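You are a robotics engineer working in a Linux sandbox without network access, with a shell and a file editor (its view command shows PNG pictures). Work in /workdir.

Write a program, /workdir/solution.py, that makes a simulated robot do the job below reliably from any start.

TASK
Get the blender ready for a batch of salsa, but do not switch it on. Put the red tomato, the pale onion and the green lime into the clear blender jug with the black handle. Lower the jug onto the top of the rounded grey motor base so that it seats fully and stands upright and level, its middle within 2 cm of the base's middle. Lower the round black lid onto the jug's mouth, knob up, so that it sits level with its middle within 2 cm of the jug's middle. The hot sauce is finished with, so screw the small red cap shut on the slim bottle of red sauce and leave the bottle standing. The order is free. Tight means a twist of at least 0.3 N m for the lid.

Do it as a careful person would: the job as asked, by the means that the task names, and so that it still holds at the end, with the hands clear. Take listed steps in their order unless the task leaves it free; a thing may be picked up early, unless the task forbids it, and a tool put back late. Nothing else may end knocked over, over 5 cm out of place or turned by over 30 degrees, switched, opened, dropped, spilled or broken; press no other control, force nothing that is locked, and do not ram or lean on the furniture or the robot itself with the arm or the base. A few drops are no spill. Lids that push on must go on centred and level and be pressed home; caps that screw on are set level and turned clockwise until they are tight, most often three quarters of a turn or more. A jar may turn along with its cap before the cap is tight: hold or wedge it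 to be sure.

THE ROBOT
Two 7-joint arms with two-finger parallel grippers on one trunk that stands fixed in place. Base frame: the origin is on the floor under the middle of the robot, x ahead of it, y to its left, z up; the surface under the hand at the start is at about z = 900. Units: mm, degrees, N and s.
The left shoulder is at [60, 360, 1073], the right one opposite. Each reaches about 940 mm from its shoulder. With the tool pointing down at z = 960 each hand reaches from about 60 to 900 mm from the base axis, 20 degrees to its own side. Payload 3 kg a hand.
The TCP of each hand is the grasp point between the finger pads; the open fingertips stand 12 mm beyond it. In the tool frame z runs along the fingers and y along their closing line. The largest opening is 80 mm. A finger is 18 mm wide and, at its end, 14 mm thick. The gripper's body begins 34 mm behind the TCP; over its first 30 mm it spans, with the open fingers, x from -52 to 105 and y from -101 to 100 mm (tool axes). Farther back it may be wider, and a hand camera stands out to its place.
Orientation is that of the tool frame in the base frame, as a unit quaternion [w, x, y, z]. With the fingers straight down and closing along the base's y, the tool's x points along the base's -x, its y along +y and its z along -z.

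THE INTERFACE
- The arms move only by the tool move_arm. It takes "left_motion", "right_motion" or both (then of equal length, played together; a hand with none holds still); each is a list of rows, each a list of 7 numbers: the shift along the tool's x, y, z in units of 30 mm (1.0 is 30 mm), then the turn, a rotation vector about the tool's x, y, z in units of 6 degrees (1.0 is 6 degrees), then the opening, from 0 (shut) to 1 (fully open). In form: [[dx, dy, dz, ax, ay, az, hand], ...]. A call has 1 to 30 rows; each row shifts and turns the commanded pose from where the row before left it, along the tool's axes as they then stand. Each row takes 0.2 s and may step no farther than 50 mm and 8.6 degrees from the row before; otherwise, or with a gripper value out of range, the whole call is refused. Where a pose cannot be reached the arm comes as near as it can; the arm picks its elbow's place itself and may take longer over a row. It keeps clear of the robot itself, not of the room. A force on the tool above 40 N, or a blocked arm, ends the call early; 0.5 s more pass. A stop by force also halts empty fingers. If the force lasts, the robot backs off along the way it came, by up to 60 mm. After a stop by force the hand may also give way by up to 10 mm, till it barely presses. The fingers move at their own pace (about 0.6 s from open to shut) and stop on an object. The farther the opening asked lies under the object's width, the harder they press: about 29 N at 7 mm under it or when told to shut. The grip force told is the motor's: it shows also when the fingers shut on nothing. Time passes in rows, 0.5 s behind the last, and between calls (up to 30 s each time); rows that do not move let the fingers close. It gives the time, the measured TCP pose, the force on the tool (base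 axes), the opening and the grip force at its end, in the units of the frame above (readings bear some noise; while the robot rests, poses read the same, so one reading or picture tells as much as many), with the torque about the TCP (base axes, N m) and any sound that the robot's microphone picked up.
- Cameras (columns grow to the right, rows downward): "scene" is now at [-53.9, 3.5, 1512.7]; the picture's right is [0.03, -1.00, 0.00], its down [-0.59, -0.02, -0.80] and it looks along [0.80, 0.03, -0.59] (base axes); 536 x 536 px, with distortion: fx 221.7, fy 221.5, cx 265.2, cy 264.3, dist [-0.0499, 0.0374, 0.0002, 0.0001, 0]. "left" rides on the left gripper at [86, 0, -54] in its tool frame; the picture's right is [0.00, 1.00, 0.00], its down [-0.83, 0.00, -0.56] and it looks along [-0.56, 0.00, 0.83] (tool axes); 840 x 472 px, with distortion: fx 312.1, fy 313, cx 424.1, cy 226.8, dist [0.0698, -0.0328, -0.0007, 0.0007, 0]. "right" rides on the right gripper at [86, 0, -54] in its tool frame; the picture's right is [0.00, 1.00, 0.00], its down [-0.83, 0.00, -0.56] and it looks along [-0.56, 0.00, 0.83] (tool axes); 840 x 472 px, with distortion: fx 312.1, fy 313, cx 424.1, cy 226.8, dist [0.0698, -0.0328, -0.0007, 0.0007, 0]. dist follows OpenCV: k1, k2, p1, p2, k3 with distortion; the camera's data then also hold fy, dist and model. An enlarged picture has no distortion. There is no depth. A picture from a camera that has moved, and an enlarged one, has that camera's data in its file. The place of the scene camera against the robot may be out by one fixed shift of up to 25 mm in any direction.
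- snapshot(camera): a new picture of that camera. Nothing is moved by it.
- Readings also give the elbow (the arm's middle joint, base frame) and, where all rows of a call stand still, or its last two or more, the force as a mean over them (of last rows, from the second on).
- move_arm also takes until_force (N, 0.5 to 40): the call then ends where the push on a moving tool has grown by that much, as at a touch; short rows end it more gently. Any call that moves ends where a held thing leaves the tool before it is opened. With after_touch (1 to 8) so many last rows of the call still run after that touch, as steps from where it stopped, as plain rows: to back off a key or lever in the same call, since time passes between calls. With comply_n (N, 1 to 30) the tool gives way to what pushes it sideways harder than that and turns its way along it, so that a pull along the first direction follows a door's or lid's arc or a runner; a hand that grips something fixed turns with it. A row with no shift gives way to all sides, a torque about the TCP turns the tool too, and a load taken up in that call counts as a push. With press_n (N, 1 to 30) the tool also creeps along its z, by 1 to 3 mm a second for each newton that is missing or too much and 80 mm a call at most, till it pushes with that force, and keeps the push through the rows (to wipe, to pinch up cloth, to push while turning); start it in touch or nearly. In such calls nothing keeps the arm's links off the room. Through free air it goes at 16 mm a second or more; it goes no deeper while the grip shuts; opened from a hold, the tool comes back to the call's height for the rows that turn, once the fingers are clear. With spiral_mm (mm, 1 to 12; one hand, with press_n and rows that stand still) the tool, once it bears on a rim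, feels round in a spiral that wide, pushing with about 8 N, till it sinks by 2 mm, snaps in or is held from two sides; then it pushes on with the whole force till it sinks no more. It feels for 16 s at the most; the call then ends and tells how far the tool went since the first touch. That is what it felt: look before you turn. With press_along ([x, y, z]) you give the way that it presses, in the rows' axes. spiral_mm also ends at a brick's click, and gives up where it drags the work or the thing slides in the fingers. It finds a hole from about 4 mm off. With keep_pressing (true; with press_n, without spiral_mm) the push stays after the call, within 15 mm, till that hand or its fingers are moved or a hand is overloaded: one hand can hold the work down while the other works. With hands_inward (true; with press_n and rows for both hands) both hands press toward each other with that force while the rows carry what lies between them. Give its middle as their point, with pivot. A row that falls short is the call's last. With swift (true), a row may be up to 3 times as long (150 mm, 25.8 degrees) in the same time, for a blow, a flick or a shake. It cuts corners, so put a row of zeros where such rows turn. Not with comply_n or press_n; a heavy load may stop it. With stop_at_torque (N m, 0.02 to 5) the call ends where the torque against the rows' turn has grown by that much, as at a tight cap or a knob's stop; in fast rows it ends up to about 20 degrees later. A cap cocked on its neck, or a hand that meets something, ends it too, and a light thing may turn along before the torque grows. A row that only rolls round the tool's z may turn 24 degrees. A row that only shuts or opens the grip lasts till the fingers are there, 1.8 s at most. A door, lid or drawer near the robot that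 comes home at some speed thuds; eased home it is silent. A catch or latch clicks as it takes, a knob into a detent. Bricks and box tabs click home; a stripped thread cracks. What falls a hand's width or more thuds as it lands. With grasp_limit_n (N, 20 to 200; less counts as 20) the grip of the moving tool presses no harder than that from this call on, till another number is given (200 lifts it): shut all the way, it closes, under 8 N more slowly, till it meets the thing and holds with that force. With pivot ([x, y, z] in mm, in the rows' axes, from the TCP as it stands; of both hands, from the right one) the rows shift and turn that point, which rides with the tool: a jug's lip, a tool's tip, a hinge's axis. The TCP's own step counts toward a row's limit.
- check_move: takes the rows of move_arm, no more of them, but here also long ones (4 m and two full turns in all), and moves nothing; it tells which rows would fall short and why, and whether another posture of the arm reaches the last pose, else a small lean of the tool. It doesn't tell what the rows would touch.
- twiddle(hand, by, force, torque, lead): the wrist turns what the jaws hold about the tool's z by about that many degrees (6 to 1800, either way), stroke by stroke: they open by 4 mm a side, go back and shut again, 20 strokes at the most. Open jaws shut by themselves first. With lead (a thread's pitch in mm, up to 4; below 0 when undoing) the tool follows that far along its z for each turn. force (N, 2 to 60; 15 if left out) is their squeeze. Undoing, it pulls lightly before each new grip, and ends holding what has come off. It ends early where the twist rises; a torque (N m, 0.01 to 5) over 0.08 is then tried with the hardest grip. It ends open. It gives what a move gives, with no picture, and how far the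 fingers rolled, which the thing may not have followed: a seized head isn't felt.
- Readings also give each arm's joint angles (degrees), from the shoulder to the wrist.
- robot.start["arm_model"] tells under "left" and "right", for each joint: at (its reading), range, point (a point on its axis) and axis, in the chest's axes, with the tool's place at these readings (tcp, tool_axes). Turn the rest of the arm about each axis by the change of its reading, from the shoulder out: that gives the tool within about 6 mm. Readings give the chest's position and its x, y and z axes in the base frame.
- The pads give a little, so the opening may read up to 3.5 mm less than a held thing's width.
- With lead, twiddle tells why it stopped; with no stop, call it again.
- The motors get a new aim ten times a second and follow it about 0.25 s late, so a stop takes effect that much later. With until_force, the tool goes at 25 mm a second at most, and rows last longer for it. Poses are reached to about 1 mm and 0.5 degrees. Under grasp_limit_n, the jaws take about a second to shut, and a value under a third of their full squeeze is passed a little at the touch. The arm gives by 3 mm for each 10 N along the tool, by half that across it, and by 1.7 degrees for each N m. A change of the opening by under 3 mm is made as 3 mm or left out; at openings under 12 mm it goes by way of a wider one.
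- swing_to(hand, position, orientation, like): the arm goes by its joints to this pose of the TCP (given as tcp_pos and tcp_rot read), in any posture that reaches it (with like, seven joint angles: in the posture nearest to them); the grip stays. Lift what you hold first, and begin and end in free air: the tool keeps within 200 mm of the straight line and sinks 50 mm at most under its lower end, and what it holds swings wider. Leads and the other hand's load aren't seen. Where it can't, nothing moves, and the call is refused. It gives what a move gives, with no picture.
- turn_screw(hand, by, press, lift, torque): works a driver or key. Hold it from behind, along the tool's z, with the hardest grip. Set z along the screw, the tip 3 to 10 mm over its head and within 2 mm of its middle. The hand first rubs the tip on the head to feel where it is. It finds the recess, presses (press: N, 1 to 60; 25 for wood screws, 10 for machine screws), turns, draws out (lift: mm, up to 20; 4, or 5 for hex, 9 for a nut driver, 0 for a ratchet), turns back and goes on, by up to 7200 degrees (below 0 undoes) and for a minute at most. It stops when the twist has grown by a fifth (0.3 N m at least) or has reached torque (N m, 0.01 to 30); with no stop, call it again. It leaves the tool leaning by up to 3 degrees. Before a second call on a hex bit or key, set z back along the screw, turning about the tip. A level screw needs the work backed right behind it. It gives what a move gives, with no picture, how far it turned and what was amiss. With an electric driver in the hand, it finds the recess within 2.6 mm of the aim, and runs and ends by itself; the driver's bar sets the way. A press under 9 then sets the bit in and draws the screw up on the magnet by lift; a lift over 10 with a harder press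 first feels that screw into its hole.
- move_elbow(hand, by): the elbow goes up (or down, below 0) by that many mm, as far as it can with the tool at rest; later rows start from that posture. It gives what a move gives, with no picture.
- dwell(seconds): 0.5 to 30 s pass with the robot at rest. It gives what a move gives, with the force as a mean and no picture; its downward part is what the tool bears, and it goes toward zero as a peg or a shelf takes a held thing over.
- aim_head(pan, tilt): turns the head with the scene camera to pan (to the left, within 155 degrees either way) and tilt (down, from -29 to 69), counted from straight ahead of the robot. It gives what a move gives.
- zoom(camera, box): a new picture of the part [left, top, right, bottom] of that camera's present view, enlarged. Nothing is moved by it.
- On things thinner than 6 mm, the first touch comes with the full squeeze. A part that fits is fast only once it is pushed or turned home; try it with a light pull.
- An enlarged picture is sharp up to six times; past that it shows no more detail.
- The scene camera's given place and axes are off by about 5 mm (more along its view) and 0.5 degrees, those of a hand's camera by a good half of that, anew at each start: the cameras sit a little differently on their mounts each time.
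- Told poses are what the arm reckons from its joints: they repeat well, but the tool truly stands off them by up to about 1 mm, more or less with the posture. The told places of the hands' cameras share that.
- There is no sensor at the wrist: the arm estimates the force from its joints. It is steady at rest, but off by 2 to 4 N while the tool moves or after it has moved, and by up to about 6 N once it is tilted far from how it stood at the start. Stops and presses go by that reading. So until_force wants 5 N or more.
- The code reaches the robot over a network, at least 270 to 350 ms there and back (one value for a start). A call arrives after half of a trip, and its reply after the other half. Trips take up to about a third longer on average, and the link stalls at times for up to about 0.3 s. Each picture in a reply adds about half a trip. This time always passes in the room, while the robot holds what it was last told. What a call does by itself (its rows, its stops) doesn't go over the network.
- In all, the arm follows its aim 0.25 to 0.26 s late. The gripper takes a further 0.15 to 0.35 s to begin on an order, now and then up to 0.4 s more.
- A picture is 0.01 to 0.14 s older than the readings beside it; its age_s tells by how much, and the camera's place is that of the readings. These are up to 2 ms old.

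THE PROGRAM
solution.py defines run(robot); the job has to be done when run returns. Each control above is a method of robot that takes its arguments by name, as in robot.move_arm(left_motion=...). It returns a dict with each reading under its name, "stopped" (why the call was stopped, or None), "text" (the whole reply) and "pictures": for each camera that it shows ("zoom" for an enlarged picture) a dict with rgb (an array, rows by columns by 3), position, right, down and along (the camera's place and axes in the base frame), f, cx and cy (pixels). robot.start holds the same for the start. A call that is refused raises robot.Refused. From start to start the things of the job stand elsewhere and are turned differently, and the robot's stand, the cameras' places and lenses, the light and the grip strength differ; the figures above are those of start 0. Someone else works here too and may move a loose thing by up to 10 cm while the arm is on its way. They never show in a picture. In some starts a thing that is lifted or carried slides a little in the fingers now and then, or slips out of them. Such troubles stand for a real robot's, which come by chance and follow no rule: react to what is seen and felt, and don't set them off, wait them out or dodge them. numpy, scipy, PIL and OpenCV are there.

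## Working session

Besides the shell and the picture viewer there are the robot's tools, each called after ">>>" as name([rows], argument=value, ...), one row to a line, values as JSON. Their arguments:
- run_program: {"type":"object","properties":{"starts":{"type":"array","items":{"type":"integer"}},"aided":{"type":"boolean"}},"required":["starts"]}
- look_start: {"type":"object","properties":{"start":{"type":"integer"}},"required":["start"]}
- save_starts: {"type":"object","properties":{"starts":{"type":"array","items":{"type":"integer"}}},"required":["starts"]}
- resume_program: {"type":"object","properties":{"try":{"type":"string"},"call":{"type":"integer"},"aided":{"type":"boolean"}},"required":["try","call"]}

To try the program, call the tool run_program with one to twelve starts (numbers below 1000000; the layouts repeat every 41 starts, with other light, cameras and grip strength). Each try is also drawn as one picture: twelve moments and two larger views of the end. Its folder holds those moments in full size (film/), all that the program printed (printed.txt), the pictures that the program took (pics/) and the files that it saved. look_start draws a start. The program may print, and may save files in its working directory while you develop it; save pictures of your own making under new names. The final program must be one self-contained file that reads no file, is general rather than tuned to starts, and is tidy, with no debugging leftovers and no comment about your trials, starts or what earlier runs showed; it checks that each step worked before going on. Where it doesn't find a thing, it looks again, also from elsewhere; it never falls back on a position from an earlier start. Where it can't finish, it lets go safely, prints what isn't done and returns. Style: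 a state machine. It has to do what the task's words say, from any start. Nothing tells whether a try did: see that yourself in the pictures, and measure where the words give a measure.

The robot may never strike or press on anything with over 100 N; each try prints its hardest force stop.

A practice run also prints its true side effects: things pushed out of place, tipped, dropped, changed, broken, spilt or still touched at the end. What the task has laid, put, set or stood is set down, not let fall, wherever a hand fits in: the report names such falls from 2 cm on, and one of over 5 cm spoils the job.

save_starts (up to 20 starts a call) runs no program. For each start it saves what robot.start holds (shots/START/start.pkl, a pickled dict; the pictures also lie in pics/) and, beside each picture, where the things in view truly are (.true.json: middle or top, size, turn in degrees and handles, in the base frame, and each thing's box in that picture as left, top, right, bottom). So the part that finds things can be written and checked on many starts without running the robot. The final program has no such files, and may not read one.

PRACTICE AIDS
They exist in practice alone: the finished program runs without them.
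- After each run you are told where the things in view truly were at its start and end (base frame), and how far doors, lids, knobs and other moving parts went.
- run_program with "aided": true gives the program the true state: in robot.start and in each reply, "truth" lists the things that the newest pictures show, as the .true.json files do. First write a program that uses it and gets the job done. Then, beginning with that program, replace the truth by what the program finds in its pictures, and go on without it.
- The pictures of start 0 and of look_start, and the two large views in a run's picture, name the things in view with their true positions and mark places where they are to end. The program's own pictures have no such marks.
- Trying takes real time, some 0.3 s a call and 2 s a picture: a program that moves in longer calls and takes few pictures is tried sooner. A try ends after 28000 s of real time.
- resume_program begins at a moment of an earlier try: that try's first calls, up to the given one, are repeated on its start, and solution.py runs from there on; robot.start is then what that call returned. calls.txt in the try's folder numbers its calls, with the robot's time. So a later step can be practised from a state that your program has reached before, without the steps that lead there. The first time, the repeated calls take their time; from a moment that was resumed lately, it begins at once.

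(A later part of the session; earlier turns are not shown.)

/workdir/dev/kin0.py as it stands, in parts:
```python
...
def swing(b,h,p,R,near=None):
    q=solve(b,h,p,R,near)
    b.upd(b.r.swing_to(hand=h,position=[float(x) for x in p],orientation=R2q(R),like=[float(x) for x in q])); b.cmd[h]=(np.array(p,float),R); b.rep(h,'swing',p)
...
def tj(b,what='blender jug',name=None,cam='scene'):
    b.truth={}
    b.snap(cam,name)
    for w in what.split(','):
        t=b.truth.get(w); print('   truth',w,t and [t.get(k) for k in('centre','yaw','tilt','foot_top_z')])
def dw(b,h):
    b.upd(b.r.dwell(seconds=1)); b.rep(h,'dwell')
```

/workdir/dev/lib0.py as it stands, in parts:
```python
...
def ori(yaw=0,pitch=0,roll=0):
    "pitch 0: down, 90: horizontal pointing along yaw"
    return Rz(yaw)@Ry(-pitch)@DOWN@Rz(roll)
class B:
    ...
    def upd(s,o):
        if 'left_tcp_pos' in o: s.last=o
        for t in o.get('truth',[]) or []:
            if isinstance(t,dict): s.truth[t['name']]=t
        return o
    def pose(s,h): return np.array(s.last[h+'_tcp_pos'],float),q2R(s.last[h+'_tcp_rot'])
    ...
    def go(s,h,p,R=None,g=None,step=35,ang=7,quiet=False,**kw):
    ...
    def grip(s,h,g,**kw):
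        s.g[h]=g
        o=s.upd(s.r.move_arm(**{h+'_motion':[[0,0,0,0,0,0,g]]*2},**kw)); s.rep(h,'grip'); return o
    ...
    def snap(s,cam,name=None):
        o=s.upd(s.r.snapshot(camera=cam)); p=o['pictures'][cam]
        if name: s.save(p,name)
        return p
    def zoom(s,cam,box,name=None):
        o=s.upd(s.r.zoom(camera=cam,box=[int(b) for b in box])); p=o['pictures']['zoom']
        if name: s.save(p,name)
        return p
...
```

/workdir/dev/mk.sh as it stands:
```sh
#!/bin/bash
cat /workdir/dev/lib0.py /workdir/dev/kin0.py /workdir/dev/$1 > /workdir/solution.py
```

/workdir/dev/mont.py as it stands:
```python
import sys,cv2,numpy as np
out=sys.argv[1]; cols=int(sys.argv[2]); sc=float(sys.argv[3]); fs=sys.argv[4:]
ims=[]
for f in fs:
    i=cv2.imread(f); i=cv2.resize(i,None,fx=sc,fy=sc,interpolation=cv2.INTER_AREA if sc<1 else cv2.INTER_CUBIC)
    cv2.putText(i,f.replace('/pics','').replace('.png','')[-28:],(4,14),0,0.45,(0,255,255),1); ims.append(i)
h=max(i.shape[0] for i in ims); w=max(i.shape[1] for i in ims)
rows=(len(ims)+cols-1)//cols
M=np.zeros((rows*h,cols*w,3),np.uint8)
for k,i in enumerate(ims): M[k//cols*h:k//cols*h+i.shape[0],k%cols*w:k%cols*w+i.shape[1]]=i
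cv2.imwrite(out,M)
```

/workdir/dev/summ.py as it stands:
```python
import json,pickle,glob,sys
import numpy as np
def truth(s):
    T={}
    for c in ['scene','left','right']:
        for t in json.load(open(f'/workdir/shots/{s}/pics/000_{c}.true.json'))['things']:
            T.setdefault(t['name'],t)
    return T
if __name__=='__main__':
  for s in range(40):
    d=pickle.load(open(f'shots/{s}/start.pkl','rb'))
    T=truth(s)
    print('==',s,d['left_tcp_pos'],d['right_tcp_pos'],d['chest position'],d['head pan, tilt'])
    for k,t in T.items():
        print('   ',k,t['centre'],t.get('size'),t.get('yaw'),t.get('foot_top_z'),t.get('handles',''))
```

```bash
cd /workdir; cat >> dev/kin0.py <<'EOF'
def start_id(robot):
    import glob
    f=robot.start['pictures']['scene']['f']; p=robot.start['left_tcp_pos']
    for d in glob.glob('/workdir/shots/*/start.pkl'):
        s=pickle.load(open(d,'rb'))
        if s['pictures']['scene']['f']==f and s['left_tcp_pos']==p: return int(d.split('/')[-2])
def short(b,h,tag=''):
    o=b.last
    print(tag,h,o['clock'],o[h+'_tcp_pos'],'F',o[h+'_ft_force'],'T',o[h+'_wrist_torque'],'op',o[h+'_opening'],'gf',o[h+'_grip_force'],o['stopped'],[l for l in o['text'].split('\n') if not l.startswith(('left','right','clock','chest','head'))])
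EOF
cat > dev/e7.py <<'EOF'
def run(robot):
    b=B(robot); A=np.array; sid=start_id(robot); print('sid',sid)
    T=dict(b.truth); j=T['blender jug']; h=A(j['handles'][0]); c=A(j['centre']); u=(c-h)*[1,1,0]; u/=np.linalg.norm(u); ax=c+25*u
    base=A(T['blender']['centre'])
    def fruit(h,name,xy,ztop,z,g,yaw=0):
        p=A(T[name]['centre']); R=ori(0,0,yaw)
        b.go(h,[p[0],p[1],1200],R,g=1,quiet=True); b.go(h,[p[0],p[1],z],R,quiet=True)
        b.grip(h,g); b.go(h,[p[0],p[1],z+30],R,step=10); 
        b.go(h,[p[0],p[1],ztop+60],R); b.go(h,[xy[0],xy[1],ztop+60],R,quiet=True); b.go(h,[xy[0],xy[1],ztop-26],R,step=15)
        b.snap(h); b.grip(h,1); dw(b,h); b.go(h,[xy[0],xy[1],ztop+60],R,quiet=True); b.snap(h); tj(b,name+',blender jug')
    if sid==0:
        b.go('left',[350,350,1400],ori(0,0),quiet=True)
        az=215; d=A([np.cos(np.radians(az)),np.sin(np.radians(az)),0])
        R=ori(az-180,0,-90); p=ax+67*d
        b.go('right',[500,0,1250],R,g=0.5); b.go('right',[p[0],p[1],1160],R); b.go('right',[p[0],p[1],1078],R); b.grip('right',0)
        b.go('right',[p[0],p[1],1100],R,step=8)
        R2=ori(az-180,4,-90)
        b.go('right',[560,60,1255],R2,step=20); tj(b); b.snap('right')
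        p=base+66*d
        b.go('right',[p[0],p[1],1255],R2,step=20); tj(b); b.snap('right')
        b.go('right',[p[0],p[1],1215],R2,step=5,until_force=10); tj(b); b.snap('right')
        b.grip('right',0.5); tj(b,'blender jug,blender')
        b.go('right',[p[0]-5,p[1],1290],R); b.go('right',[500,-200,1300],ori(0,0)); tj(b,'blender jug,blender'); b.zoom('scene',[240,170,360,290])
    else:
        b.go('right',[350,-350,1400],ori(0,0),quiet=True)
        fruit('left','onion',ax,1105,932,0.8)
        fruit('left','lime',ax,1105,920,0.5,28)
        fruit('left','tomato',ax,1105,922,0.77)
        p=A(T['blender lid']['centre']); R=ori(0,0)
        b.go('left',[p[0],p[1],1200],R,g=1,quiet=True); b.go('left',[p[0],p[1],1050],R,quiet=True); b.snap('left'); b.go('left',[p[0],p[1],938],R); b.grip('left',0)
        b.go('left',[p[0],p[1],1170],R,step=20); tj(b,'blender lid'); b.snap('left')
        b.go('left',[ax[0],ax[1],1170],R,step=20); b.snap('left');  b.zoom('scene',[180,190,280,290])
        b.go('left',[ax[0],ax[1],1110],R,step=5,until_force=10); tj(b,'blender lid,blender jug')
        b.grip('left',1); b.go('left',[ax[0],ax[1],1250],R); tj(b,'blender lid,blender jug'); b.zoom('scene',[180,190,280,290])
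EOF
dev/mk.sh e7.py; python3 - <<'EOF'
import sys; sys.path.insert(0,'/workdir/dev')
from summ import *
from collections import defaultdict
S=defaultdict(set)
for s in range(60):
    for k,t in truth(s).items():
        if 'size' in t: S[k].add((tuple(t['size']),t.get('tilt')))
for k,v in S.items(): print(k,v)
EOF
```

```text
tomato {((66.0, 66.0, 50.0), 0)}
blender jug {((190.0, 136.0, 205.0), 0)}
onion {((74.0, 74.0, 78.0), 0)}
lime {((59.0, 48.0, 46.0), 0)}
blender {((170.0, 170.0, 150.0), 0)}
blender lid {((148.0, 144.0, 39.0), 0)}
hot sauce bottle {((46.0, 46.0, 183.0), 0)}
lid {((28.0, 28.0, 18.0), 0)}
```

>>> run_program(starts=[0,41], aided=true)

```text
start 0: the program ran to its end; ended at 37 s after 21 calls; force stops 0; side effects: none; picture: runs/010_start0/film.png
truly, at the start (base frame, mm): tomato middle [522.0, -209.0, 925.0], turned 128.0 degrees; blender jug middle [663.0, 152.0, 1003.0], turned -90.0 degrees; onion middle [499.0, 9.0, 939.0], turned -109.0 degrees; lime middle [491.0, -109.0, 923.0], turned -28.0 degrees; blender middle [706.0, -102.0, 975.0], turned -101.0 degrees; blender lid middle [495.0, 204.0, 919.0], turned 97.0 degrees; hot sauce bottle middle [815.0, -246.0, 991.0], turned 56.0 degrees; microwave time dial middle [483.0, 362.0, 1057.0], turned to 0.0 degrees (shut 0.0, open 330.0)
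truly, at the end (base frame, mm): tomato middle [522.0, -209.0, 925.0], turned 128.0 degrees; blender jug middle [706.0, -125.0, 1153.0], turned -88.0 degrees; onion middle [499.0, 9.0, 939.0], turned -109.0 degrees; lime middle [491.0, -109.0, 923.0], turned -28.0 degrees; blender middle [706.0, -102.0, 975.0], turned -101.0 degrees; blender lid middle [495.0, 204.0, 919.0], turned 97.0 degrees; hot sauce bottle middle [815.0, -246.0, 991.0], turned 56.0 degrees; blender drive middle [706.0, -102.0, 1046.0], turned to -0.0 degrees (shut 0.0, open 180.0); blender speed dial middle [615.0, -85.0, 985.0], turned to 0.0 degrees (shut 0.0, open 120.0); microwave time dial middle [483.0, 362.0, 1057.0], turned to 0.0 degrees (shut 0.0, open 330.0)
truly, parts that move: microwave time dial turns from 0 (shut) to 330 (open) degrees: 0 at the start, 0 to 0 on the way, 0 at the end; blender speed dial turns from 0 (shut) to 120 (open) degrees: 0 at the start, 0 to 0 on the way, 0 at the end; blender drive turns from 0 (shut) to 180 (open) degrees: -0 at the start, -0 to -0 on the way, -0 at the end; microwave start button slides from 0 (shut) to 2 (open) mm: -0 at the start, -0 to -0 on the way, -0 at the end; microwave stop button slides from 0 (shut) to 2 (open) mm: -0 at the start, -0 to -0 on the way, -0 at the end
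p 40.0 gf 0.1 q [32.4, 39.1, 16.0, 61.2, -10.1, 80.9, -78.4] stop None []
grip right t 14.4 tgt None at [608.4, 138.3, 1079.9] dR [ 0.5 -0.8 -0.2] F [0.2, -0.9, 3.6] T [0.23, -0.64, 0.14] op 5.2 gf 29.2 q [32.2, 38.3, 16.0, 62.9, -10.2, 79.2, -78.1] stop None []
go right t 16.6 tgt [ 608.1  138.6 1100. ] at [608.5, 138.0, 1100.4] dR [ 0.1  0.1 -0. ] F [0.0, -1.2, -6.8] T [-0.21, 0.07, 0.25] op 4.4 gf 29.1 q [32.8, 39.6, 16.1, 57.5, -10.1, 84.2, -78.6] stop None []
go right t 19.4 tgt [ 560.   60. 1255.] at [560.6, 60.1, 1256.0] dR [0.  0.  0.1] F [-1.5, -0.9, -7.4] T [-0.24, 0.08, -0.05] op 4.8 gf 29.0 q [26.6, 18.0, 17.5, 69.1, -5.9, 89.7, -82.1] stop None []
   truth blender jug [[614.0, 75.0, 1179.0], -88.0, 0, [1076.0, 1282.0]]
go right t 23.5 tgt [ 651.9 -139.9 1255. ] at [651.7, -139.9, 1255.5] dR [ 0.   0.  -0.1] F [-0.4, 0.1, -6.1] T [-0.17, 0.2, 0.13] op 4.8 gf 29.2 q [11.3, 12.4, 10.3, 76.3, -1.2, 87.6, -103.5] stop None []
   truth blender jug [[705.0, -126.0, 1178.0], -88.0, 0, [1076.0, 1281.0]]
go right t 26.8 tgt [ 651.9 -139.9 1215. ] at [651.6, -141.1, 1229.5] dR [0. 0. 0.] F [0.2, 0.4, -3.3] T [-0.41, -0.02, 0.07] op 4.8 gf 28.7 q [11.0, 11.1, 10.3, 82.1, -1.1, 83.1, -103.7] stop stopped in row 8 (right hand): the force on the tool changed by as much as was asked; the commanded pose now lies on the row's line, as far along as the tool got ["stopped in row 8 (right hand): the force on the tool changed by as much as was asked; the commanded pose now lies on the row's line, as far along as the tool got"]
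   truth blender jug [[705.0, -126.0, 1153.0], -88.0, 0, [1050.0, 1256.0]]
grip right t 29.6 tgt None at [652.6, -140.0, 1229.3] dR [0. 0. 0.] F [-0.3, 0.1, 1.0] T [-0.17, -0.29, 0.06] op 39.6 gf 0.1 q [11.1, 11.4, 10.3, 81.6, -1.1, 83.2, -103.6] stop None []
   truth blender jug [[706.0, -125.0, 1153.0], -88.0, 0, [1050.0, 1255.0]]
   truth blender [[706.0, -102.0, 975.0], -101.0, 0, [900.0, 1050.0]]
go right t 31.3 tgt [ 646.9 -139.9 1290. ] at [648.1, -138.6, 1289.1] dR [-0.  -0.3 -0.2] F [-0.3, -0.8, 0.9] T [0.13, -0.12, 0.2] op 39.6 gf 0.1 q [12.7, 18.2, 10.8, 62.1, -3.5, 99.9, -102.4] stop None []
go right t 35.7 tgt [ 500. -200. 1300.] at [502.1, -198.9, 1300.5] dR [ 0.1  0.  -0.3] F [0.6, -0.2, 1.7] T [0.04, -0.07, 0.04] op 39.6 gf 0.0 q [9.8, -14.0, 8.5, 100.0, 2.2, 93.8, 18.5] stop None []
   truth blender jug [[706.0, -125.0, 1153.0], -88.0, 0, [1050.0, 1255.0]]
   truth blender [[706.0, -102.0, 975.0], -101.0, 0, [900.0, 1050.0]]

start 41: the program ran to its end; ended at 96 s after 57 calls; force stops 3, the hardest at 42 N; side effects: none; picture: runs/010_start41/film.png
truly, at the start (base frame, mm): tomato middle [522.0, -209.0, 925.0], turned 128.0 degrees; blender jug middle [663.0, 152.0, 1003.0], turned -90.0 degrees; onion middle [499.0, 9.0, 939.0], turned -109.0 degrees; lime middle [491.0, -109.0, 923.0], turned -28.0 degrees; blender middle [706.0, -102.0, 975.0], turned -101.0 degrees; blender lid middle [495.0, 204.0, 919.0], turned 97.0 degrees; hot sauce bottle middle [815.0, -246.0, 991.0], turned 56.0 degrees; microwave time dial middle [483.0, 361.0, 1057.0], turned to 0.0 degrees (shut 0.0, open 330.0); microwave start button middle [492.0, 339.0, 949.0], slid to -0.0 (shut 0.0, open 2.0); microwave stop button middle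 [492.0, 383.0, 949.0], slid to -0.0 (shut 0.0, open 2.0)
truly, at the end (base frame, mm): tomato middle [758.0, 223.0, 1008.0], turned 112.0 degrees; blender jug middle [732.0, 189.0, 1003.0], turned -84.0 degrees; onion middle [721.0, 232.0, 969.0], turned -100.0 degrees; lime middle [737.0, 177.0, 984.0], turned 31.0 degrees; blender middle [706.0, -102.0, 975.0], turned -101.0 degrees; blender lid middle [495.0, 204.0, 919.0], turned 97.0 degrees; hot sauce bottle middle [815.0, -246.0, 991.0], turned 56.0 degrees; microwave time dial middle [483.0, 361.0, 1057.0], turned to 0.0 degrees (shut 0.0, open 330.0); blender drive middle [706.0, -102.0, 1046.0], turned to -0.0 degrees (shut 0.0, open 180.0); blender speed dial middle [615.0, -85.0, 985.0], turned to 0.0 degrees (shut 0.0, open 120.0); microwave start button middle [492.0, 339.0, 949.0], slid to -0.0 (shut 0.0, open 2.0); microwave stop button middle [492.0, 383.0, 949.0], slid to -0.0 (shut 0.0, open 2.0)
truly, parts that move: microwave time dial turns from 0 (shut) to 330 (open) degrees: 0 at the start, 0 to 0 on the way, 0 at the end; microwave start button slides from 0 (shut) to 2 (open) mm: -0 at the start, -0 to -0 on the way, -0 at the end; microwave stop button slides from 0 (shut) to 2 (open) mm: -0 at the start, -0 to -0 on the way, -0 at the end; blender speed dial turns from 0 (shut) to 120 (open) degrees: 0 at the start, 0 to 0 on the way, 0 at the end; blender drive turns from 0 (shut) to 180 (open) degrees: -0 at the start, -0 to -0 on the way, -0 at the end; right steel cupboard sliding door slides from 0 (shut) to 440 (open) mm: 0 at the start, 0 to 0 on the way, 0 at the end; microwave turntable turns from 0 (shut) to 90 (open) degrees: 0 at the start, 0 to 0 on the way, 0 at the end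; microwave door turns from 0 (shut) to 100 (open) degrees: 0 at the start, 0 to 0 on the way, 0 at the end
op 79.9 gf 0.1 q [11.4, -16.1, 5.9, 124.2, -1.1, 71.2, 16.3] stop stopped in row 2 (left hand): the force on the tool passed its limit at 42 N (the readings are from after the stop); the commanded pose is now the measured one ['stops so far: 3, the hardest at 42 N', 'stopped in row 2 (left hand): the force on the tool passed its limit at 42 N (the readings are from after the stop); the commanded pose is now the measured one']
grip left t 81.3 tgt None at [512.1, 221.4, 1152.0] dR [-0.1  0.1  0. ] F [-0.5, 0.6, 0.3] T [-0.03, -0.12, -0.09] op 0.0 gf 23.4 q [11.4, -16.0, 5.9, 124.1, -0.9, 71.3, 16.2] stop None ['stops so far: 3, the hardest at 42 N']
go left t 82.5 tgt [ 495.  204. 1170.] at [495.4, 203.4, 1170.2] dR [-0.3  0.1 -0.2] F [0.9, 1.0, 1.1] T [0.05, 0.17, -0.07] op 0.0 gf 23.2 q [12.4, -17.8, 6.4, 123.0, 2.3, 74.8, 17.6] stop None ['stops so far: 3, the hardest at 42 N']
   truth blender lid [[495.0, 204.0, 919.0], 97.0, 0, [900.0, 939.0]]
go left t 86.1 tgt [ 663.  177. 1170.] at [663.3, 176.4, 1169.8] dR [-0.3  0.3 -0.3] F [-1.1, -0.1, -0.1] T [-0.11, -0.21, -0.14] op 0.0 gf 23.5 q [11.5, 13.0, 6.0, 87.0, -1.0, 80.3, 17.3] stop None ['stops so far: 3, the hardest at 42 N']
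go left t 90.6 tgt [ 663.  177. 1110.] at [663.7, 176.3, 1117.4] dR [0. 0. 0.] F [1.1, 0.7, 1.2] T [-0.06, -0.35, 0.23] op 0.0 gf 23.0 q [11.5, 13.0, 6.0, 94.8, -1.1, 72.0, 17.4] stop stopped in row 12 (left hand): the force on the tool changed by as much as was asked; the commanded pose now lies on the row's line, as far along as the tool got ['stops so far: 3, the hardest at 42 N', "stopped in row 12 (left hand): the force on the tool changed by as much as was asked; the commanded pose now lies on the row's line, as far along as the tool got"]
   truth blender lid [[495.0, 204.0, 919.0], 97.0, 0, [900.0, 939.0]]
   truth blender jug [[737.0, 182.0, 1003.0], -75.0, 0, [900.0, 1105.0]]
grip left t 93.0 tgt None at [663.3, 176.6, 1117.6] dR [ 0.1  0.3 -0.1] F [0.4, -1.7, 3.3] T [0.2, -0.27, -0.35] op 79.9 gf 0.1 q [11.5, 13.2, 6.0, 94.5, -1.1, 72.6, 17.3] stop None ['stops so far: 3, the hardest at 42 N']
go left t 94.8 tgt [ 663.  177. 1250.] at [662.9, 177.8, 1249.2] dR [-0.2  0.3  0.1] F [0.7, 0.6, -1.3] T [-0.15, 0.01, 0.01] op 79.9 gf 0.1 q [11.8, 15.4, 6.1, 72.0, -1.3, 92.9, 17.8] stop None ['stops so far: 3, the hardest at 42 N']
   truth blender lid [[495.0, 204.0, 919.0], 97.0, 0, [900.0, 939.0]]
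   truth blender jug [[732.0, 189.0, 1003.0], -84.0, 0, [900.0, 1105.0]]
```

```bash
cd /workdir; cut -c1-330 runs/010_start41/printed.txt | sed 's/ q \[[^]]*\]//; s/dR \[[^]]*\]//' | head -40; ls runs/010_start41/pics runs/010_start0/pics
```

```text
sid 41
grip left t 8.8 tgt None at [499.1, 8.5, 943.0]  F [-0.5, 1.2, 1.4] T [-0.16, -0.26, 0.03] op 69.9 gf 26.8 stop None ['stops so far: 1, the hardest at 40 N']
go left t 10.0 tgt [499.   9. 962.] at [498.8, 8.8, 961.8]  F [0.2, 0.6, -3.4] T [-0.04, 0.05, -0.3] op 69.9 gf 27.0 stop None ['stops so far: 1, the hardest at 40 N']
go left t 12.0 tgt [ 499.    9. 1165.] at [500.3, 8.7, 1164.5]  F [-1.0, 0.2, -1.3] T [-0.03, -0.23, -0.12] op 69.9 gf 26.8 stop None ['stops so far: 1, the hardest at 40 N']
go left t 16.2 tgt [ 663.  177. 1079.] at [663.4, 177.2, 1078.2]  F [-0.2, 0.5, 0.0] T [0.04, -0.11, -0.01] op 69.9 gf 26.6 stop None ['stops so far: 1, the hardest at 40 N']
grip left t 18.3 tgt None at [663.3, 176.8, 1077.9]  F [0.4, -0.7, -0.7] T [0.1, -0.02, 0.12] op 78.3 gf 0.1 stop None ['heard: thud', 'stops so far: 1, the hardest at 40 N']
dwell left t 20.1 tgt None at [663.3, 176.9, 1077.9]  F [0.4, -0.8, -0.1] T [0.17, -0.01, 0.14] op 78.3 gf 0.0 stop None ['stops so far: 1, the hardest at 40 N']
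   truth onion [[658.0, 195.0, 969.0], -105.0, 16, [918.0, 1020.0]]
   truth blender jug [[664.0, 153.0, 1003.0], -90.0, 0, [900.0, 1105.0]]
grip left t 30.1 tgt None at [490.4, -108.7, 919.7]  F [0.2, 0.8, -0.7] T [-0.2, -0.08, 0.0] op 44.3 gf 17.5 stop None ['stops so far: 1, the hardest at 40 N']
go left t 31.5 tgt [ 491. -109.  950.] at [491.4, -109.3, 949.0]  F [0.1, 0.5, -1.4] T [-0.02, -0.03, -0.11] op 44.3 gf 17.0 stop None ['stops so far: 1, the hardest at 40 N']
go left t 33.8 tgt [ 491. -109. 1165.] at [492.1, -108.7, 1163.9]  F [0.5, -0.2, -1.0] T [0.05, -0.36, -0.12] op 44.3 gf 17.4 stop None ['stops so far: 1, the hardest at 40 N']
go left t 38.6 tgt [ 663.  177. 1079.] at [663.1, 176.6, 1078.3]  F [-0.1, 0.3, 0.6] T [0.02, -0.05, 0.02] op 44.3 gf 17.5 stop None ['stops so far: 1, the hardest at 40 N']
grip left t 40.9 tgt None at [663.2, 176.7, 1078.2]  F [0.7, 0.7, 0.8] T [0.12, -0.03, 0.09] op 78.6 gf 0.1 stop None ['stops so far: 1, the hardest at 40 N']
dwell left t 42.7 tgt None at [663.2, 176.7, 1078.2]  F [0.8, 0.9, 0.9] T [0.11, -0.01, 0.1] op 78.6 gf 0.0 stop None ['stops so far: 1, the hardest at 40 N']
   truth lime [[670.0, 140.0, 984.0], 25.0, 113, [940.0, 1028.0]]
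   truth blender jug [[664.0, 152.0, 1003.0], -90.0, 0, [900.0, 1105.0]]
grip left t 52.9 tgt None at [527.9, -192.7, 918.9]  F [0.0, -0.7, 0.6] T [0.18, 0.08, -0.09] op 62.1 gf 3.8 stop None ['stops so far: 1, the hardest at 40 N']
go left t 54.4 tgt [ 522. -209.  952.] at [527.6, -192.3, 948.5]  F [1.3, -0.4, -0.9] T [0.24, 0.26, 0.03] op 62.1 gf 4.6 stop None ['stops so far: 1, the hardest at 40 N']
go left t 56.6 tgt [ 522. -209. 1165.] at [528.8, -192.9, 1161.0]  F [0.3, 0.1, -1.4] T [0.05, -0.1, 0.01] op 62.1 gf 4.2 stop None ['stops so far: 1, the hardest at 40 N']
go left t 63.3 tgt [ 663.  177. 1079.] at [677.2, 189.9, 1076.0]  F [-1.0, -1.2, -0.5] T [0.13, -0.08, -0.1] op 62.1 gf 3.9 stop None ['stops so far: 1, the hardest at 40 N']
grip left t 69.8 tgt None at [677.3, 190.3, 1076.4]  F [-0.1, 0.0, 0.4] T [0.1, -0.28, -0.09] op 74.2 gf 0.0 stop None ['stops so far: 1, the hardest at 40 N']
dwell left t 71.7 tgt None at [677.3, 190.3, 1076.4]  F [-0.1, 0.0, 0.4] T [0.09, -0.27, -0.08] op 74.2 gf 0.0 stop None ['stops so far: 1, the hardest at 40 N']
   truth tomato [[757.0, 221.0, 1008.0], 122.0, 59, [956.0, 1061.0]]
   truth blender jug [[737.0, 182.0, 1003.0], -75.0, 0, [900.0, 1105.0]]
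go left t 79.1 tgt [495. 204. 938.] at [511.8, 221.6, 1151.7]  F [-0.7, 0.4, 1.1] T [-0.06, -0.33, -0.02] op 79.9 gf 0.1 stop stopped in row 2 (left hand): the force on the tool passed its limit at 42 N (the readings are from after the stop); the commanded pose is now th
grip left t 81.3 tgt None at [512.1, 221.4, 1152.0]  F [-0.5, 0.6, 0.3] T [-0.03, -0.12, -0.09] op 0.0 gf 23.4 stop None ['stops so far: 3, the hardest at 42 N']
go left t 82.5 tgt [ 495.  204. 1170.] at [495.4, 203.4, 1170.2]  F [0.9, 1.0, 1.1] T [0.05, 0.17, -0.07] op 0.0 gf 23.2 stop None ['stops so far: 3, the hardest at 42 N']
   truth blender lid [[495.0, 204.0, 919.0], 97.0, 0, [900.0, 939.0]]
go left t 86.1 tgt [ 663.  177. 1170.] at [663.3, 176.4, 1169.8]  F [-1.1, -0.1, -0.1] T [-0.11, -0.21, -0.14] op 0.0 gf 23.5 stop None ['stops so far: 3, the hardest at 42 N']
go left t 90.6 tgt [ 663.  177. 1110.] at [663.7, 176.3, 1117.4]  F [1.1, 0.7, 1.2] T [-0.06, -0.35, 0.23] op 0.0 gf 23.0 stop stopped in row 12 (left hand): the force on the tool changed by as much as was asked; the commanded pose now lies on the row's line, as far along 
   truth blender lid [[495.0, 204.0, 919.0], 97.0, 0, [900.0, 939.0]]
   truth blender jug [[737.0, 182.0, 1003.0], -75.0, 0, [900.0, 1105.0]]
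grip left t 93.0 tgt None at [663.3, 176.6, 1117.6]  F [0.4, -1.7, 3.3] T [0.2, -0.27, -0.35] op 79.9 gf 0.1 stop None ['stops so far: 3, the hardest at 42 N']
go left t 94.8 tgt [ 663.  177. 1250.] at [662.9, 177.8, 1249.2]  F [0.7, 0.6, -1.3] T [-0.15, 0.01, 0.01] op 79.9 gf 0.1 stop None ['stops so far: 3, the hardest at 42 N']
   truth blender lid [[495.0, 204.0, 919.0], 97.0, 0, [900.0, 939.0]]
   truth blender jug [[732.0, 189.0, 1003.0], -84.0, 0, [900.0, 1105.0]]
runs/010_start0/pics:
000_left.json
000_left.png
000_right.json
000_right.png
000_scene.json
000_scene.png
010_scene.json
010_scene.png
011_right.json
011_right.png
013_scene.json
013_scene.png
014_right.json
014_right.png
016_scene.json
016_scene.png
017_right.json
017_right.png
019_scene.json
019_scene.png
023_scene.json
023_scene.png
024_zoom.json
024_zoom.png

runs/010_start41/pics:
000_left.json
000_left.png
000_right.json
000_right.png
000_scene.json
000_scene.png
011_left.json
011_left.png
016_left.json
016_left.png
017_scene.json
017_scene.png
027_left.json
027_left.png
033_left.json
033_left.png
034_scene.json
034_scene.png
045_left.json
045_left.png
050_left.json
050_left.png
051_scene.json
051_scene.png
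054_left.json
054_left.png
059_scene.json
059_scene.png
060_left.json
060_left.png
062_left.json
062_left.png
063_zoom.json
063_zoom.png
066_scene.json
066_scene.png
069_scene.json
069_scene.png
070_zoom.json
070_zoom.png
```

View /workdir/runs/010_start41/film.png

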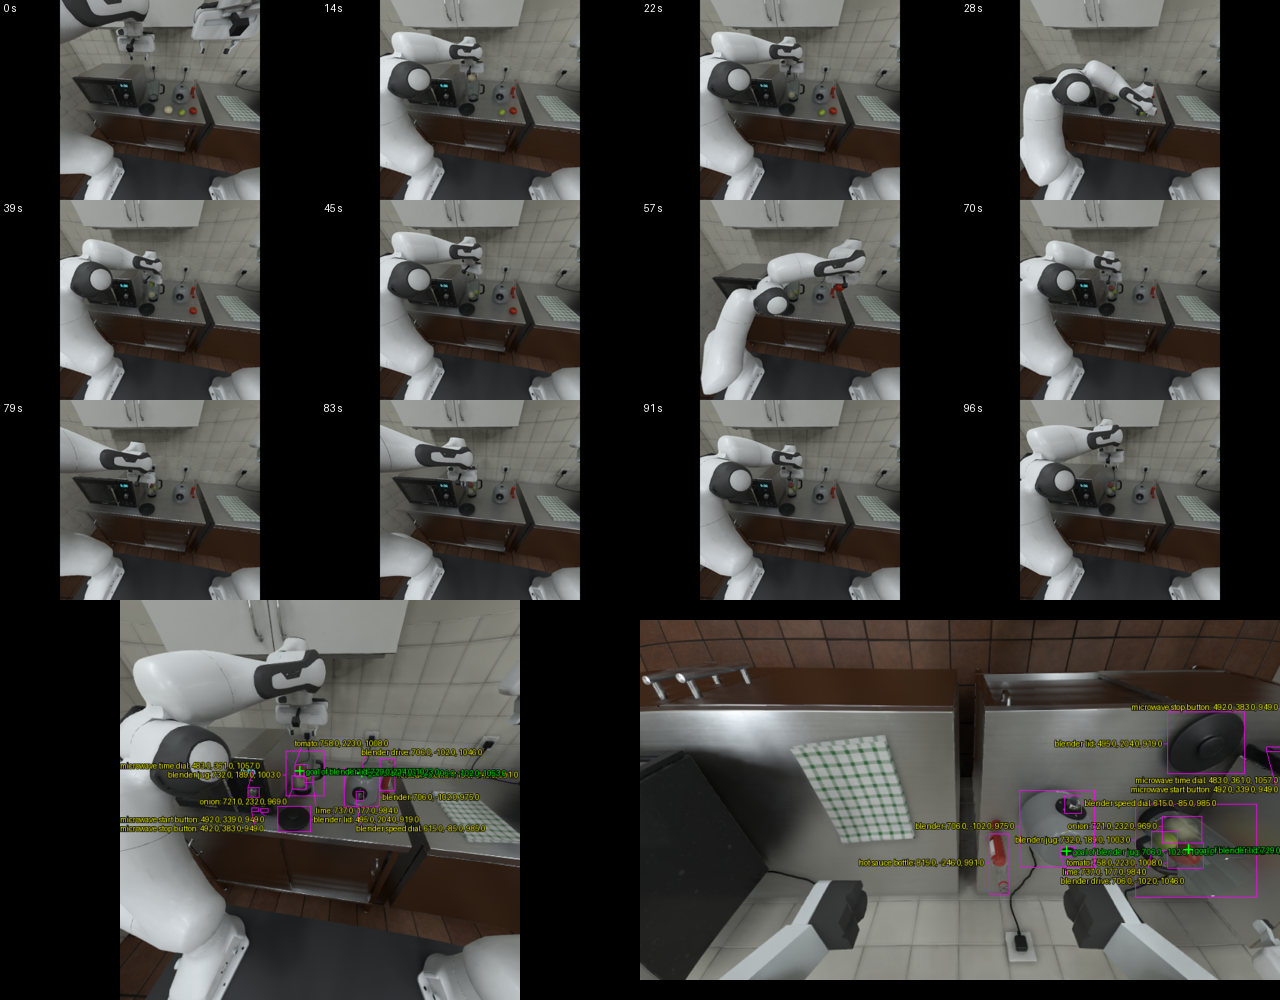

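```bash
cd /workdir; sed -n 28,42p runs/010_start41/calls.txt | cut -c1-400; python3 dev/mont.py v/a.png 2 0.75 runs/010_start41/pics/011_left.png runs/010_start41/pics/016_left.png runs/010_start41/pics/033_left.png runs/010_start41/pics/045_left.png runs/010_start0/pics/014_right.png runs/010_start0/pics/017_right.png
```

```text
28 48.6 s move_arm
29 51.3 s move_arm
30 52.9 s move_arm
31 54.4 s move_arm
32 56.6 s move_arm
33 60.5 s move_arm
34 63.3 s move_arm
35 63.6 s snapshot
36 69.8 s move_arm
37 71.7 s dwell
38 73.2 s move_arm
39 73.5 s snapshot
40 74.0 s snapshot
41 76.0 s move_arm
42 77.4 s move_arm
```

View /workdir/v/a.png

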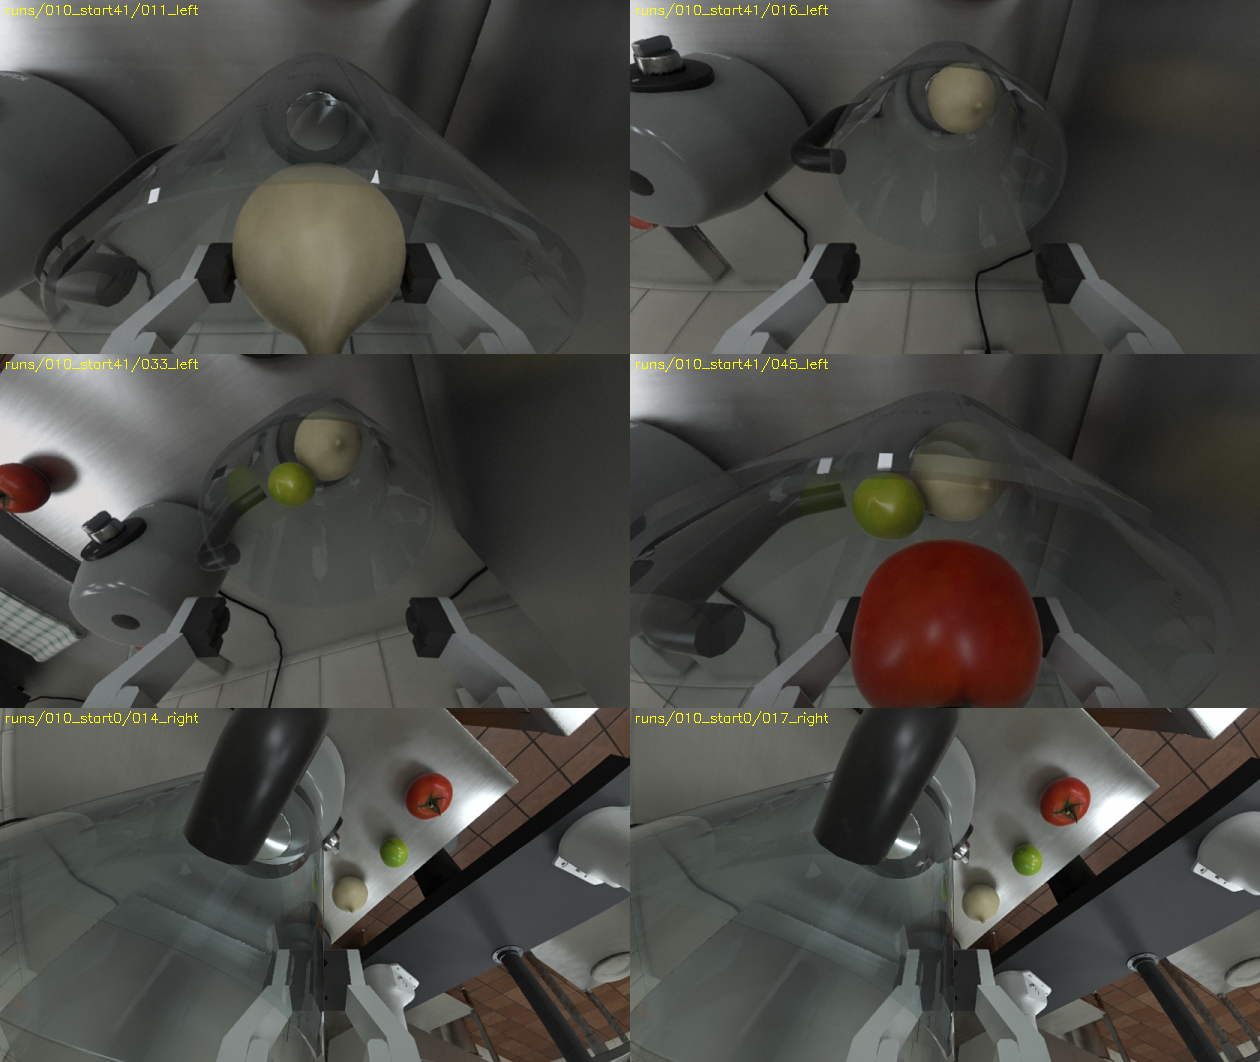

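```bash
cd /workdir; cat > dev/e8.py <<'EOF'
def extra(o): return [l for l in o['text'].split('\n') if not l.startswith(('left','right','clock','chest','head'))]
def run(robot):
    A=np.array
    b=B(robot); B.rep=lambda s,h,tag='',p=None: short(s,h,tag)
    if robot.start['clock']>5:
        ax=A([706,-100.]); h='right'
        def fruit(name,p,g,pitch,t):
            R=ori(20,pitch,180); d=R[:,2]; p=A(p,float)
            b.go(h,[p[0]-60,p[1]-20,1250],R,g=1,quiet=True); b.go(h,p-80*d,R,quiet=True); b.snap(h); b.go(h,p,R,step=15)
            b.grip(h,g); b.go(h,p+[0,0,30],R,step=10,quiet=True)
            b.go(h,[p[0],p[1],1320],R); b.go(h,[ax[0],ax[1],1320],R,quiet=True); b.go(h,[ax[0],ax[1],1255+t],R,step=15)
            b.snap(h); b.grip(h,1); b.go(h,[ax[0]-20,ax[1],1320],R,quiet=True); b.snap(h); b.go(h,[480,ax[1],1320],R,quiet=True); tj(b,name+',blender jug')
        swing(b,h,[450,-100,1300],ori(20,45,180))
        fruit('onion',[495,7,938],0.8,45,15)
        fruit('lime',[491,-109,923],0.5,45,15)
        fruit('tomato',[522,-209,925],0.765,45,15)
        R=ori(40,35,180); p=A([495,204,943.]); d=R[:,2]
        b.go(h,[400,100,1200],R,quiet=True); b.go(h,p-80*d,R,quiet=True); b.snap(h); b.go(h,p-10*d,R); b.go(h,p+[0,0,-8],R,step=5,until_force=6); p=b.cmd[h][0]; b.go(h,p+[0,0,1.5],R); b.grip(h,0); b.snap(h)
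        b.go(h,[480,150,1100],R,step=20); tj(b,'blender lid'); b.snap(h)
        b.go(h,[480,50,1330],R,step=20); R=ori(20,35,180)
        b.go(h,[ax[0]+6,ax[1],1320],R,step=20); b.snap(h); tj(b,'blender lid,blender jug'); b.zoom('scene',[240,150,360,270])
        b.go(h,[ax[0]+6,ax[1],1260],R,step=5,until_force=8); tj(b,'blender lid,blender jug')
        b.grip(h,1); b.go(h,[ax[0]-30,ax[1],1340],R); b.snap(h); b.go(h,[450,-300,1340],R);tj(b,'blender lid,blender jug'); b.zoom('scene',[240,150,360,270])
    else:
        bot=A([565,-119,900.]); 
        b.go('left',[350,300,1300],ori(0,0),quiet=True)
        R=ori(0,0,0); h='right'
        b.go(h,[700,-250,1200],R,g=0.7,quiet=True); b.go(h,[700,-270,1020],R,quiet=True); b.truth={}; b.snap(h); print(b.truth.get('lid')); cap=A(b.truth['lid']['centre'])
        b.go(h,[cap[0],cap[1],950],R,quiet=True); b.go(h,[cap[0],cap[1],915],R,step=10); b.grip(h,0); b.snap(h)
        b.go(h,[cap[0],cap[1],1200],R); b.go(h,[600,-300,1200],R,quiet=True)
        RL=ori(-50,85,180); d=RL[:,2]; g=bot+[0,0,80]
        swing(b,'left',g-120*d+[0,0,200],RL); b.go('left',g-90*d,RL); b.snap('left'); b.go('left',g,RL,step=15); b.grip('left',0.3); b.snap('left')
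        R=ori(0,0,-60)
        b.go(h,[bot[0],bot[1],1200],R,quiet=True); b.go(h,[bot[0],bot[1],1120],R); b.snap(h); tj(b,'lid,hot sauce bottle',cam=h)
        b.go(h,[bot[0],bot[1],1070],R,step=5,until_force=6); b.snap(h); tj(b,'lid,hot sauce bottle',cam=h); b.zoom('scene',[260,210,350,300])
        o=b.upd(robot.twiddle(hand=h,by=720,force=20,torque=0.45,lead=3.5)); short(b,h,'twiddle'); tj(b,'lid,hot sauce bottle',cam=h)
        b.cmd[h]=b.pose(h); b.grip(h,0.8); b.go(h,[bot[0],bot[1],1200],None); b.grip('left',1); b.go('left',g-90*d,RL); tj(b,'lid,hot sauce bottle',cam=h); b.zoom('scene',[260,210,350,300])
EOF
dev/mk.sh e8.py; tail -3 runs/010_start0/calls.txt
```

```text
19 35.7 s move_arm
20 36.0 s snapshot
21 36.5 s zoom
```

>>> run_program(starts=[4], aided=true)

```text
start 4: the program ran to its end; ended at 99 s after 32 calls; force stops 0; side effects: none; picture: runs/011_start4/film.png
truly, at the start (base frame, mm): tomato middle [544.0, -231.0, 925.0], turned -29.0 degrees; blender jug middle [633.0, 187.0, 1003.0], turned -90.0 degrees; onion middle [444.0, 58.0, 939.0], turned 157.0 degrees; lime middle [469.0, -58.0, 923.0], turned -149.0 degrees; blender middle [726.0, -57.0, 975.0], turned -82.0 degrees; blender lid middle [454.0, 204.0, 919.0], turned 176.0 degrees; hot sauce bottle middle [565.0, -119.0, 991.0], turned -120.0 degrees; microwave time dial middle [433.0, 362.0, 1057.0], turned to 0.0 degrees (shut 0.0, open 330.0); microwave start button middle [442.0, 340.0, 949.0], slid to -0.0 (shut 0.0, open 2.0); microwave stop button middle [442.0, 384.0, 949.0], slid to -0.0 (shut 0.0, open 2.0); blender speed dial middle [634.0, -69.0, 985.0], turned to 0.0 degrees (shut 0.0, open 120.0); blender drive middle [726.0, -57.0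, 1046.0], turned to -0.0 degrees (shut 0.0, open 180.0)
truly, at the end (base frame, mm): tomato middle [544.0, -231.0, 925.0], turned -29.0 degrees; blender jug middle [633.0, 187.0, 1003.0], turned -90.0 degrees; onion middle [444.0, 58.0, 939.0], turned 157.0 degrees; lime middle [469.0, -58.0, 923.0], turned -149.0 degrees; blender middle [726.0, -57.0, 975.0], turned -82.0 degrees; blender lid middle [454.0, 204.0, 919.0], turned 176.0 degrees; hot sauce bottle middle [565.0, -120.0, 991.0], turned 90.0 degrees; lid middle [565.0, -120.0, 1080.0], turned -37.0 degrees; blender speed dial middle [634.0, -69.0, 985.0], turned to 0.0 degrees (shut 0.0, open 120.0); blender drive middle [726.0, -57.0, 1046.0], turned to -0.0 degrees (shut 0.0, open 180.0); microwave time dial middle [433.0, 362.0, 1057.0], turned to 0.0 degrees (shut 0.0, open 330.0)
truly, parts that move: microwave time dial turns from 0 (shut) to 330 (open) degrees: 0 at the start, 0 to 0 on the way, 0 at the end; microwave start button slides from 0 (shut) to 2 (open) mm: -0 at the start, -0 to -0 on the way, -0 at the end; microwave stop button slides from 0 (shut) to 2 (open) mm: -0 at the start, -0 to -0 on the way, -0 at the end; blender speed dial turns from 0 (shut) to 120 (open) degrees: 0 at the start, 0 to 0 on the way, 0 at the end; blender drive turns from 0 (shut) to 180 (open) degrees: -0 at the start, -0 to -0 on the way, -0 at the end; microwave door turns from 0 (shut) to 100 (open) degrees: 0 at the start, 0 to 0 on the way, 0 at the end
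: -90.0, 'tilt': 0, 'foot_top_z': [900.0, 918.0]}
go right 10.5 [700.1, -248.5, 915.4] F [-0.5, -1.1, 3.4] T [0.0, -0.1, 0.17] op 56.0 gf 0.0 None []
grip right 12.4 [700.1, -248.6, 915.1] F [-0.5, -1.1, 3.3] T [0.02, -0.1, 0.19] op 26.6 gf 32.2 None []
go right 15.6 [699.6, -248.7, 1200.0] F [-0.7, -0.8, 1.6] T [-0.05, -0.16, -0.06] op 26.6 gf 31.9 None []
ik [ -9.6 -23.9  49.  135.3 152.2  31.4  41.4] 0.0 elbow [  -7.1  285.6 1383.7]
swing left 22.9 [488.7, -27.3, 1190.9] F [0.7, -2.4, 2.5] T [0.15, 0.31, 0.31] op 79.9 gf 0.0 None []
go left 24.9 [499.2, -39.6, 1076.8] F [0.7, -2.6, 2.9] T [0.32, 0.33, 0.24] op 79.9 gf 0.2 None []
go left 26.7 [514.3, -58.6, 1076.2] F [2.0, -2.0, 1.9] T [-0.02, 0.31, -0.03] op 79.9 gf 0.0 None []
grip left 28.8 [514.2, -58.5, 1076.3] F [1.5, -2.2, 1.9] T [-0.03, 0.29, 0.0] op 24.1 gf 0.1 None []
go right 33.6 [565.0, -117.8, 1120.9] F [-0.1, -0.3, 2.4] T [-0.09, 0.01, 0.03] op 26.8 gf 31.9 None []
   truth lid [[565.0, -118.0, 1115.0], -30.0, 0, [1106.0, 1124.0]]
   truth hot sauce bottle [[565.0, -119.0, 991.0], -120.0, 0, [900.0, 1083.0]]
go right 36.9 [566.0, -117.8, 1097.9] F [0.0, -0.2, 2.3] T [0.03, 0.07, 0.24] op 26.8 gf 31.5 stopped in row 6 (right hand): the force on the tool changed by as much as was asked; the commanded pose now lies on the row's line, as far along as the tool got ["stopped in row 6 (right hand): the force on the tool changed by as much as was asked; the commanded pose now lies on the row's line, as far along as the tool got"]
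   truth lid [[566.0, -118.0, 1092.0], -30.0, 0, [1083.0, 1101.0]]
   truth hot sauce bottle [[565.0, -119.0, 991.0], -120.0, 0, [900.0, 1083.0]]
twiddle right 90.8 [566.2, -118.1, 1096.4] F [0.5, -1.0, 0.6] T [0.08, -0.17, -0.03] op 41.6 gf 0.0 None ['fingers rolled: 720.0', 'strokes: 6']
   truth lid [[565.0, -120.0, 1080.0], -37.0, 0, [1071.0, 1089.0]]
   truth hot sauce bottle [[565.0, -120.0, 991.0], 90.0, 0, [900.0, 1083.0]]
grip right 92.9 [566.2, -118.1, 1096.4] F [0.5, -1.0, 0.6] T [0.08, -0.18, -0.05] op 63.5 gf 0.1 None []
go right 94.4 [564.6, -118.7, 1199.7] F [-0.6, 1.1, 3.0] T [-0.2, -0.26, 0.15] op 63.5 gf 0.1 None []
grip left 96.3 [514.2, -58.5, 1076.3] F [1.8, -2.3, 2.0] T [0.17, 0.14, 0.16] op 79.9 gf 0.0 None []
go left 97.7 [457.7, 11.2, 1084.9] F [1.9, -2.5, 2.2] T [0.17, 0.05, 0.21] op 79.9 gf 0.0 None []
   truth lid [[565.0, -120.0, 1080.0], -37.0, 0, [1071.0, 1089.0]]
   truth hot sauce bottle [[565.0, -120.0, 991.0], 90.0, 0, [900.0, 1083.0]]
```

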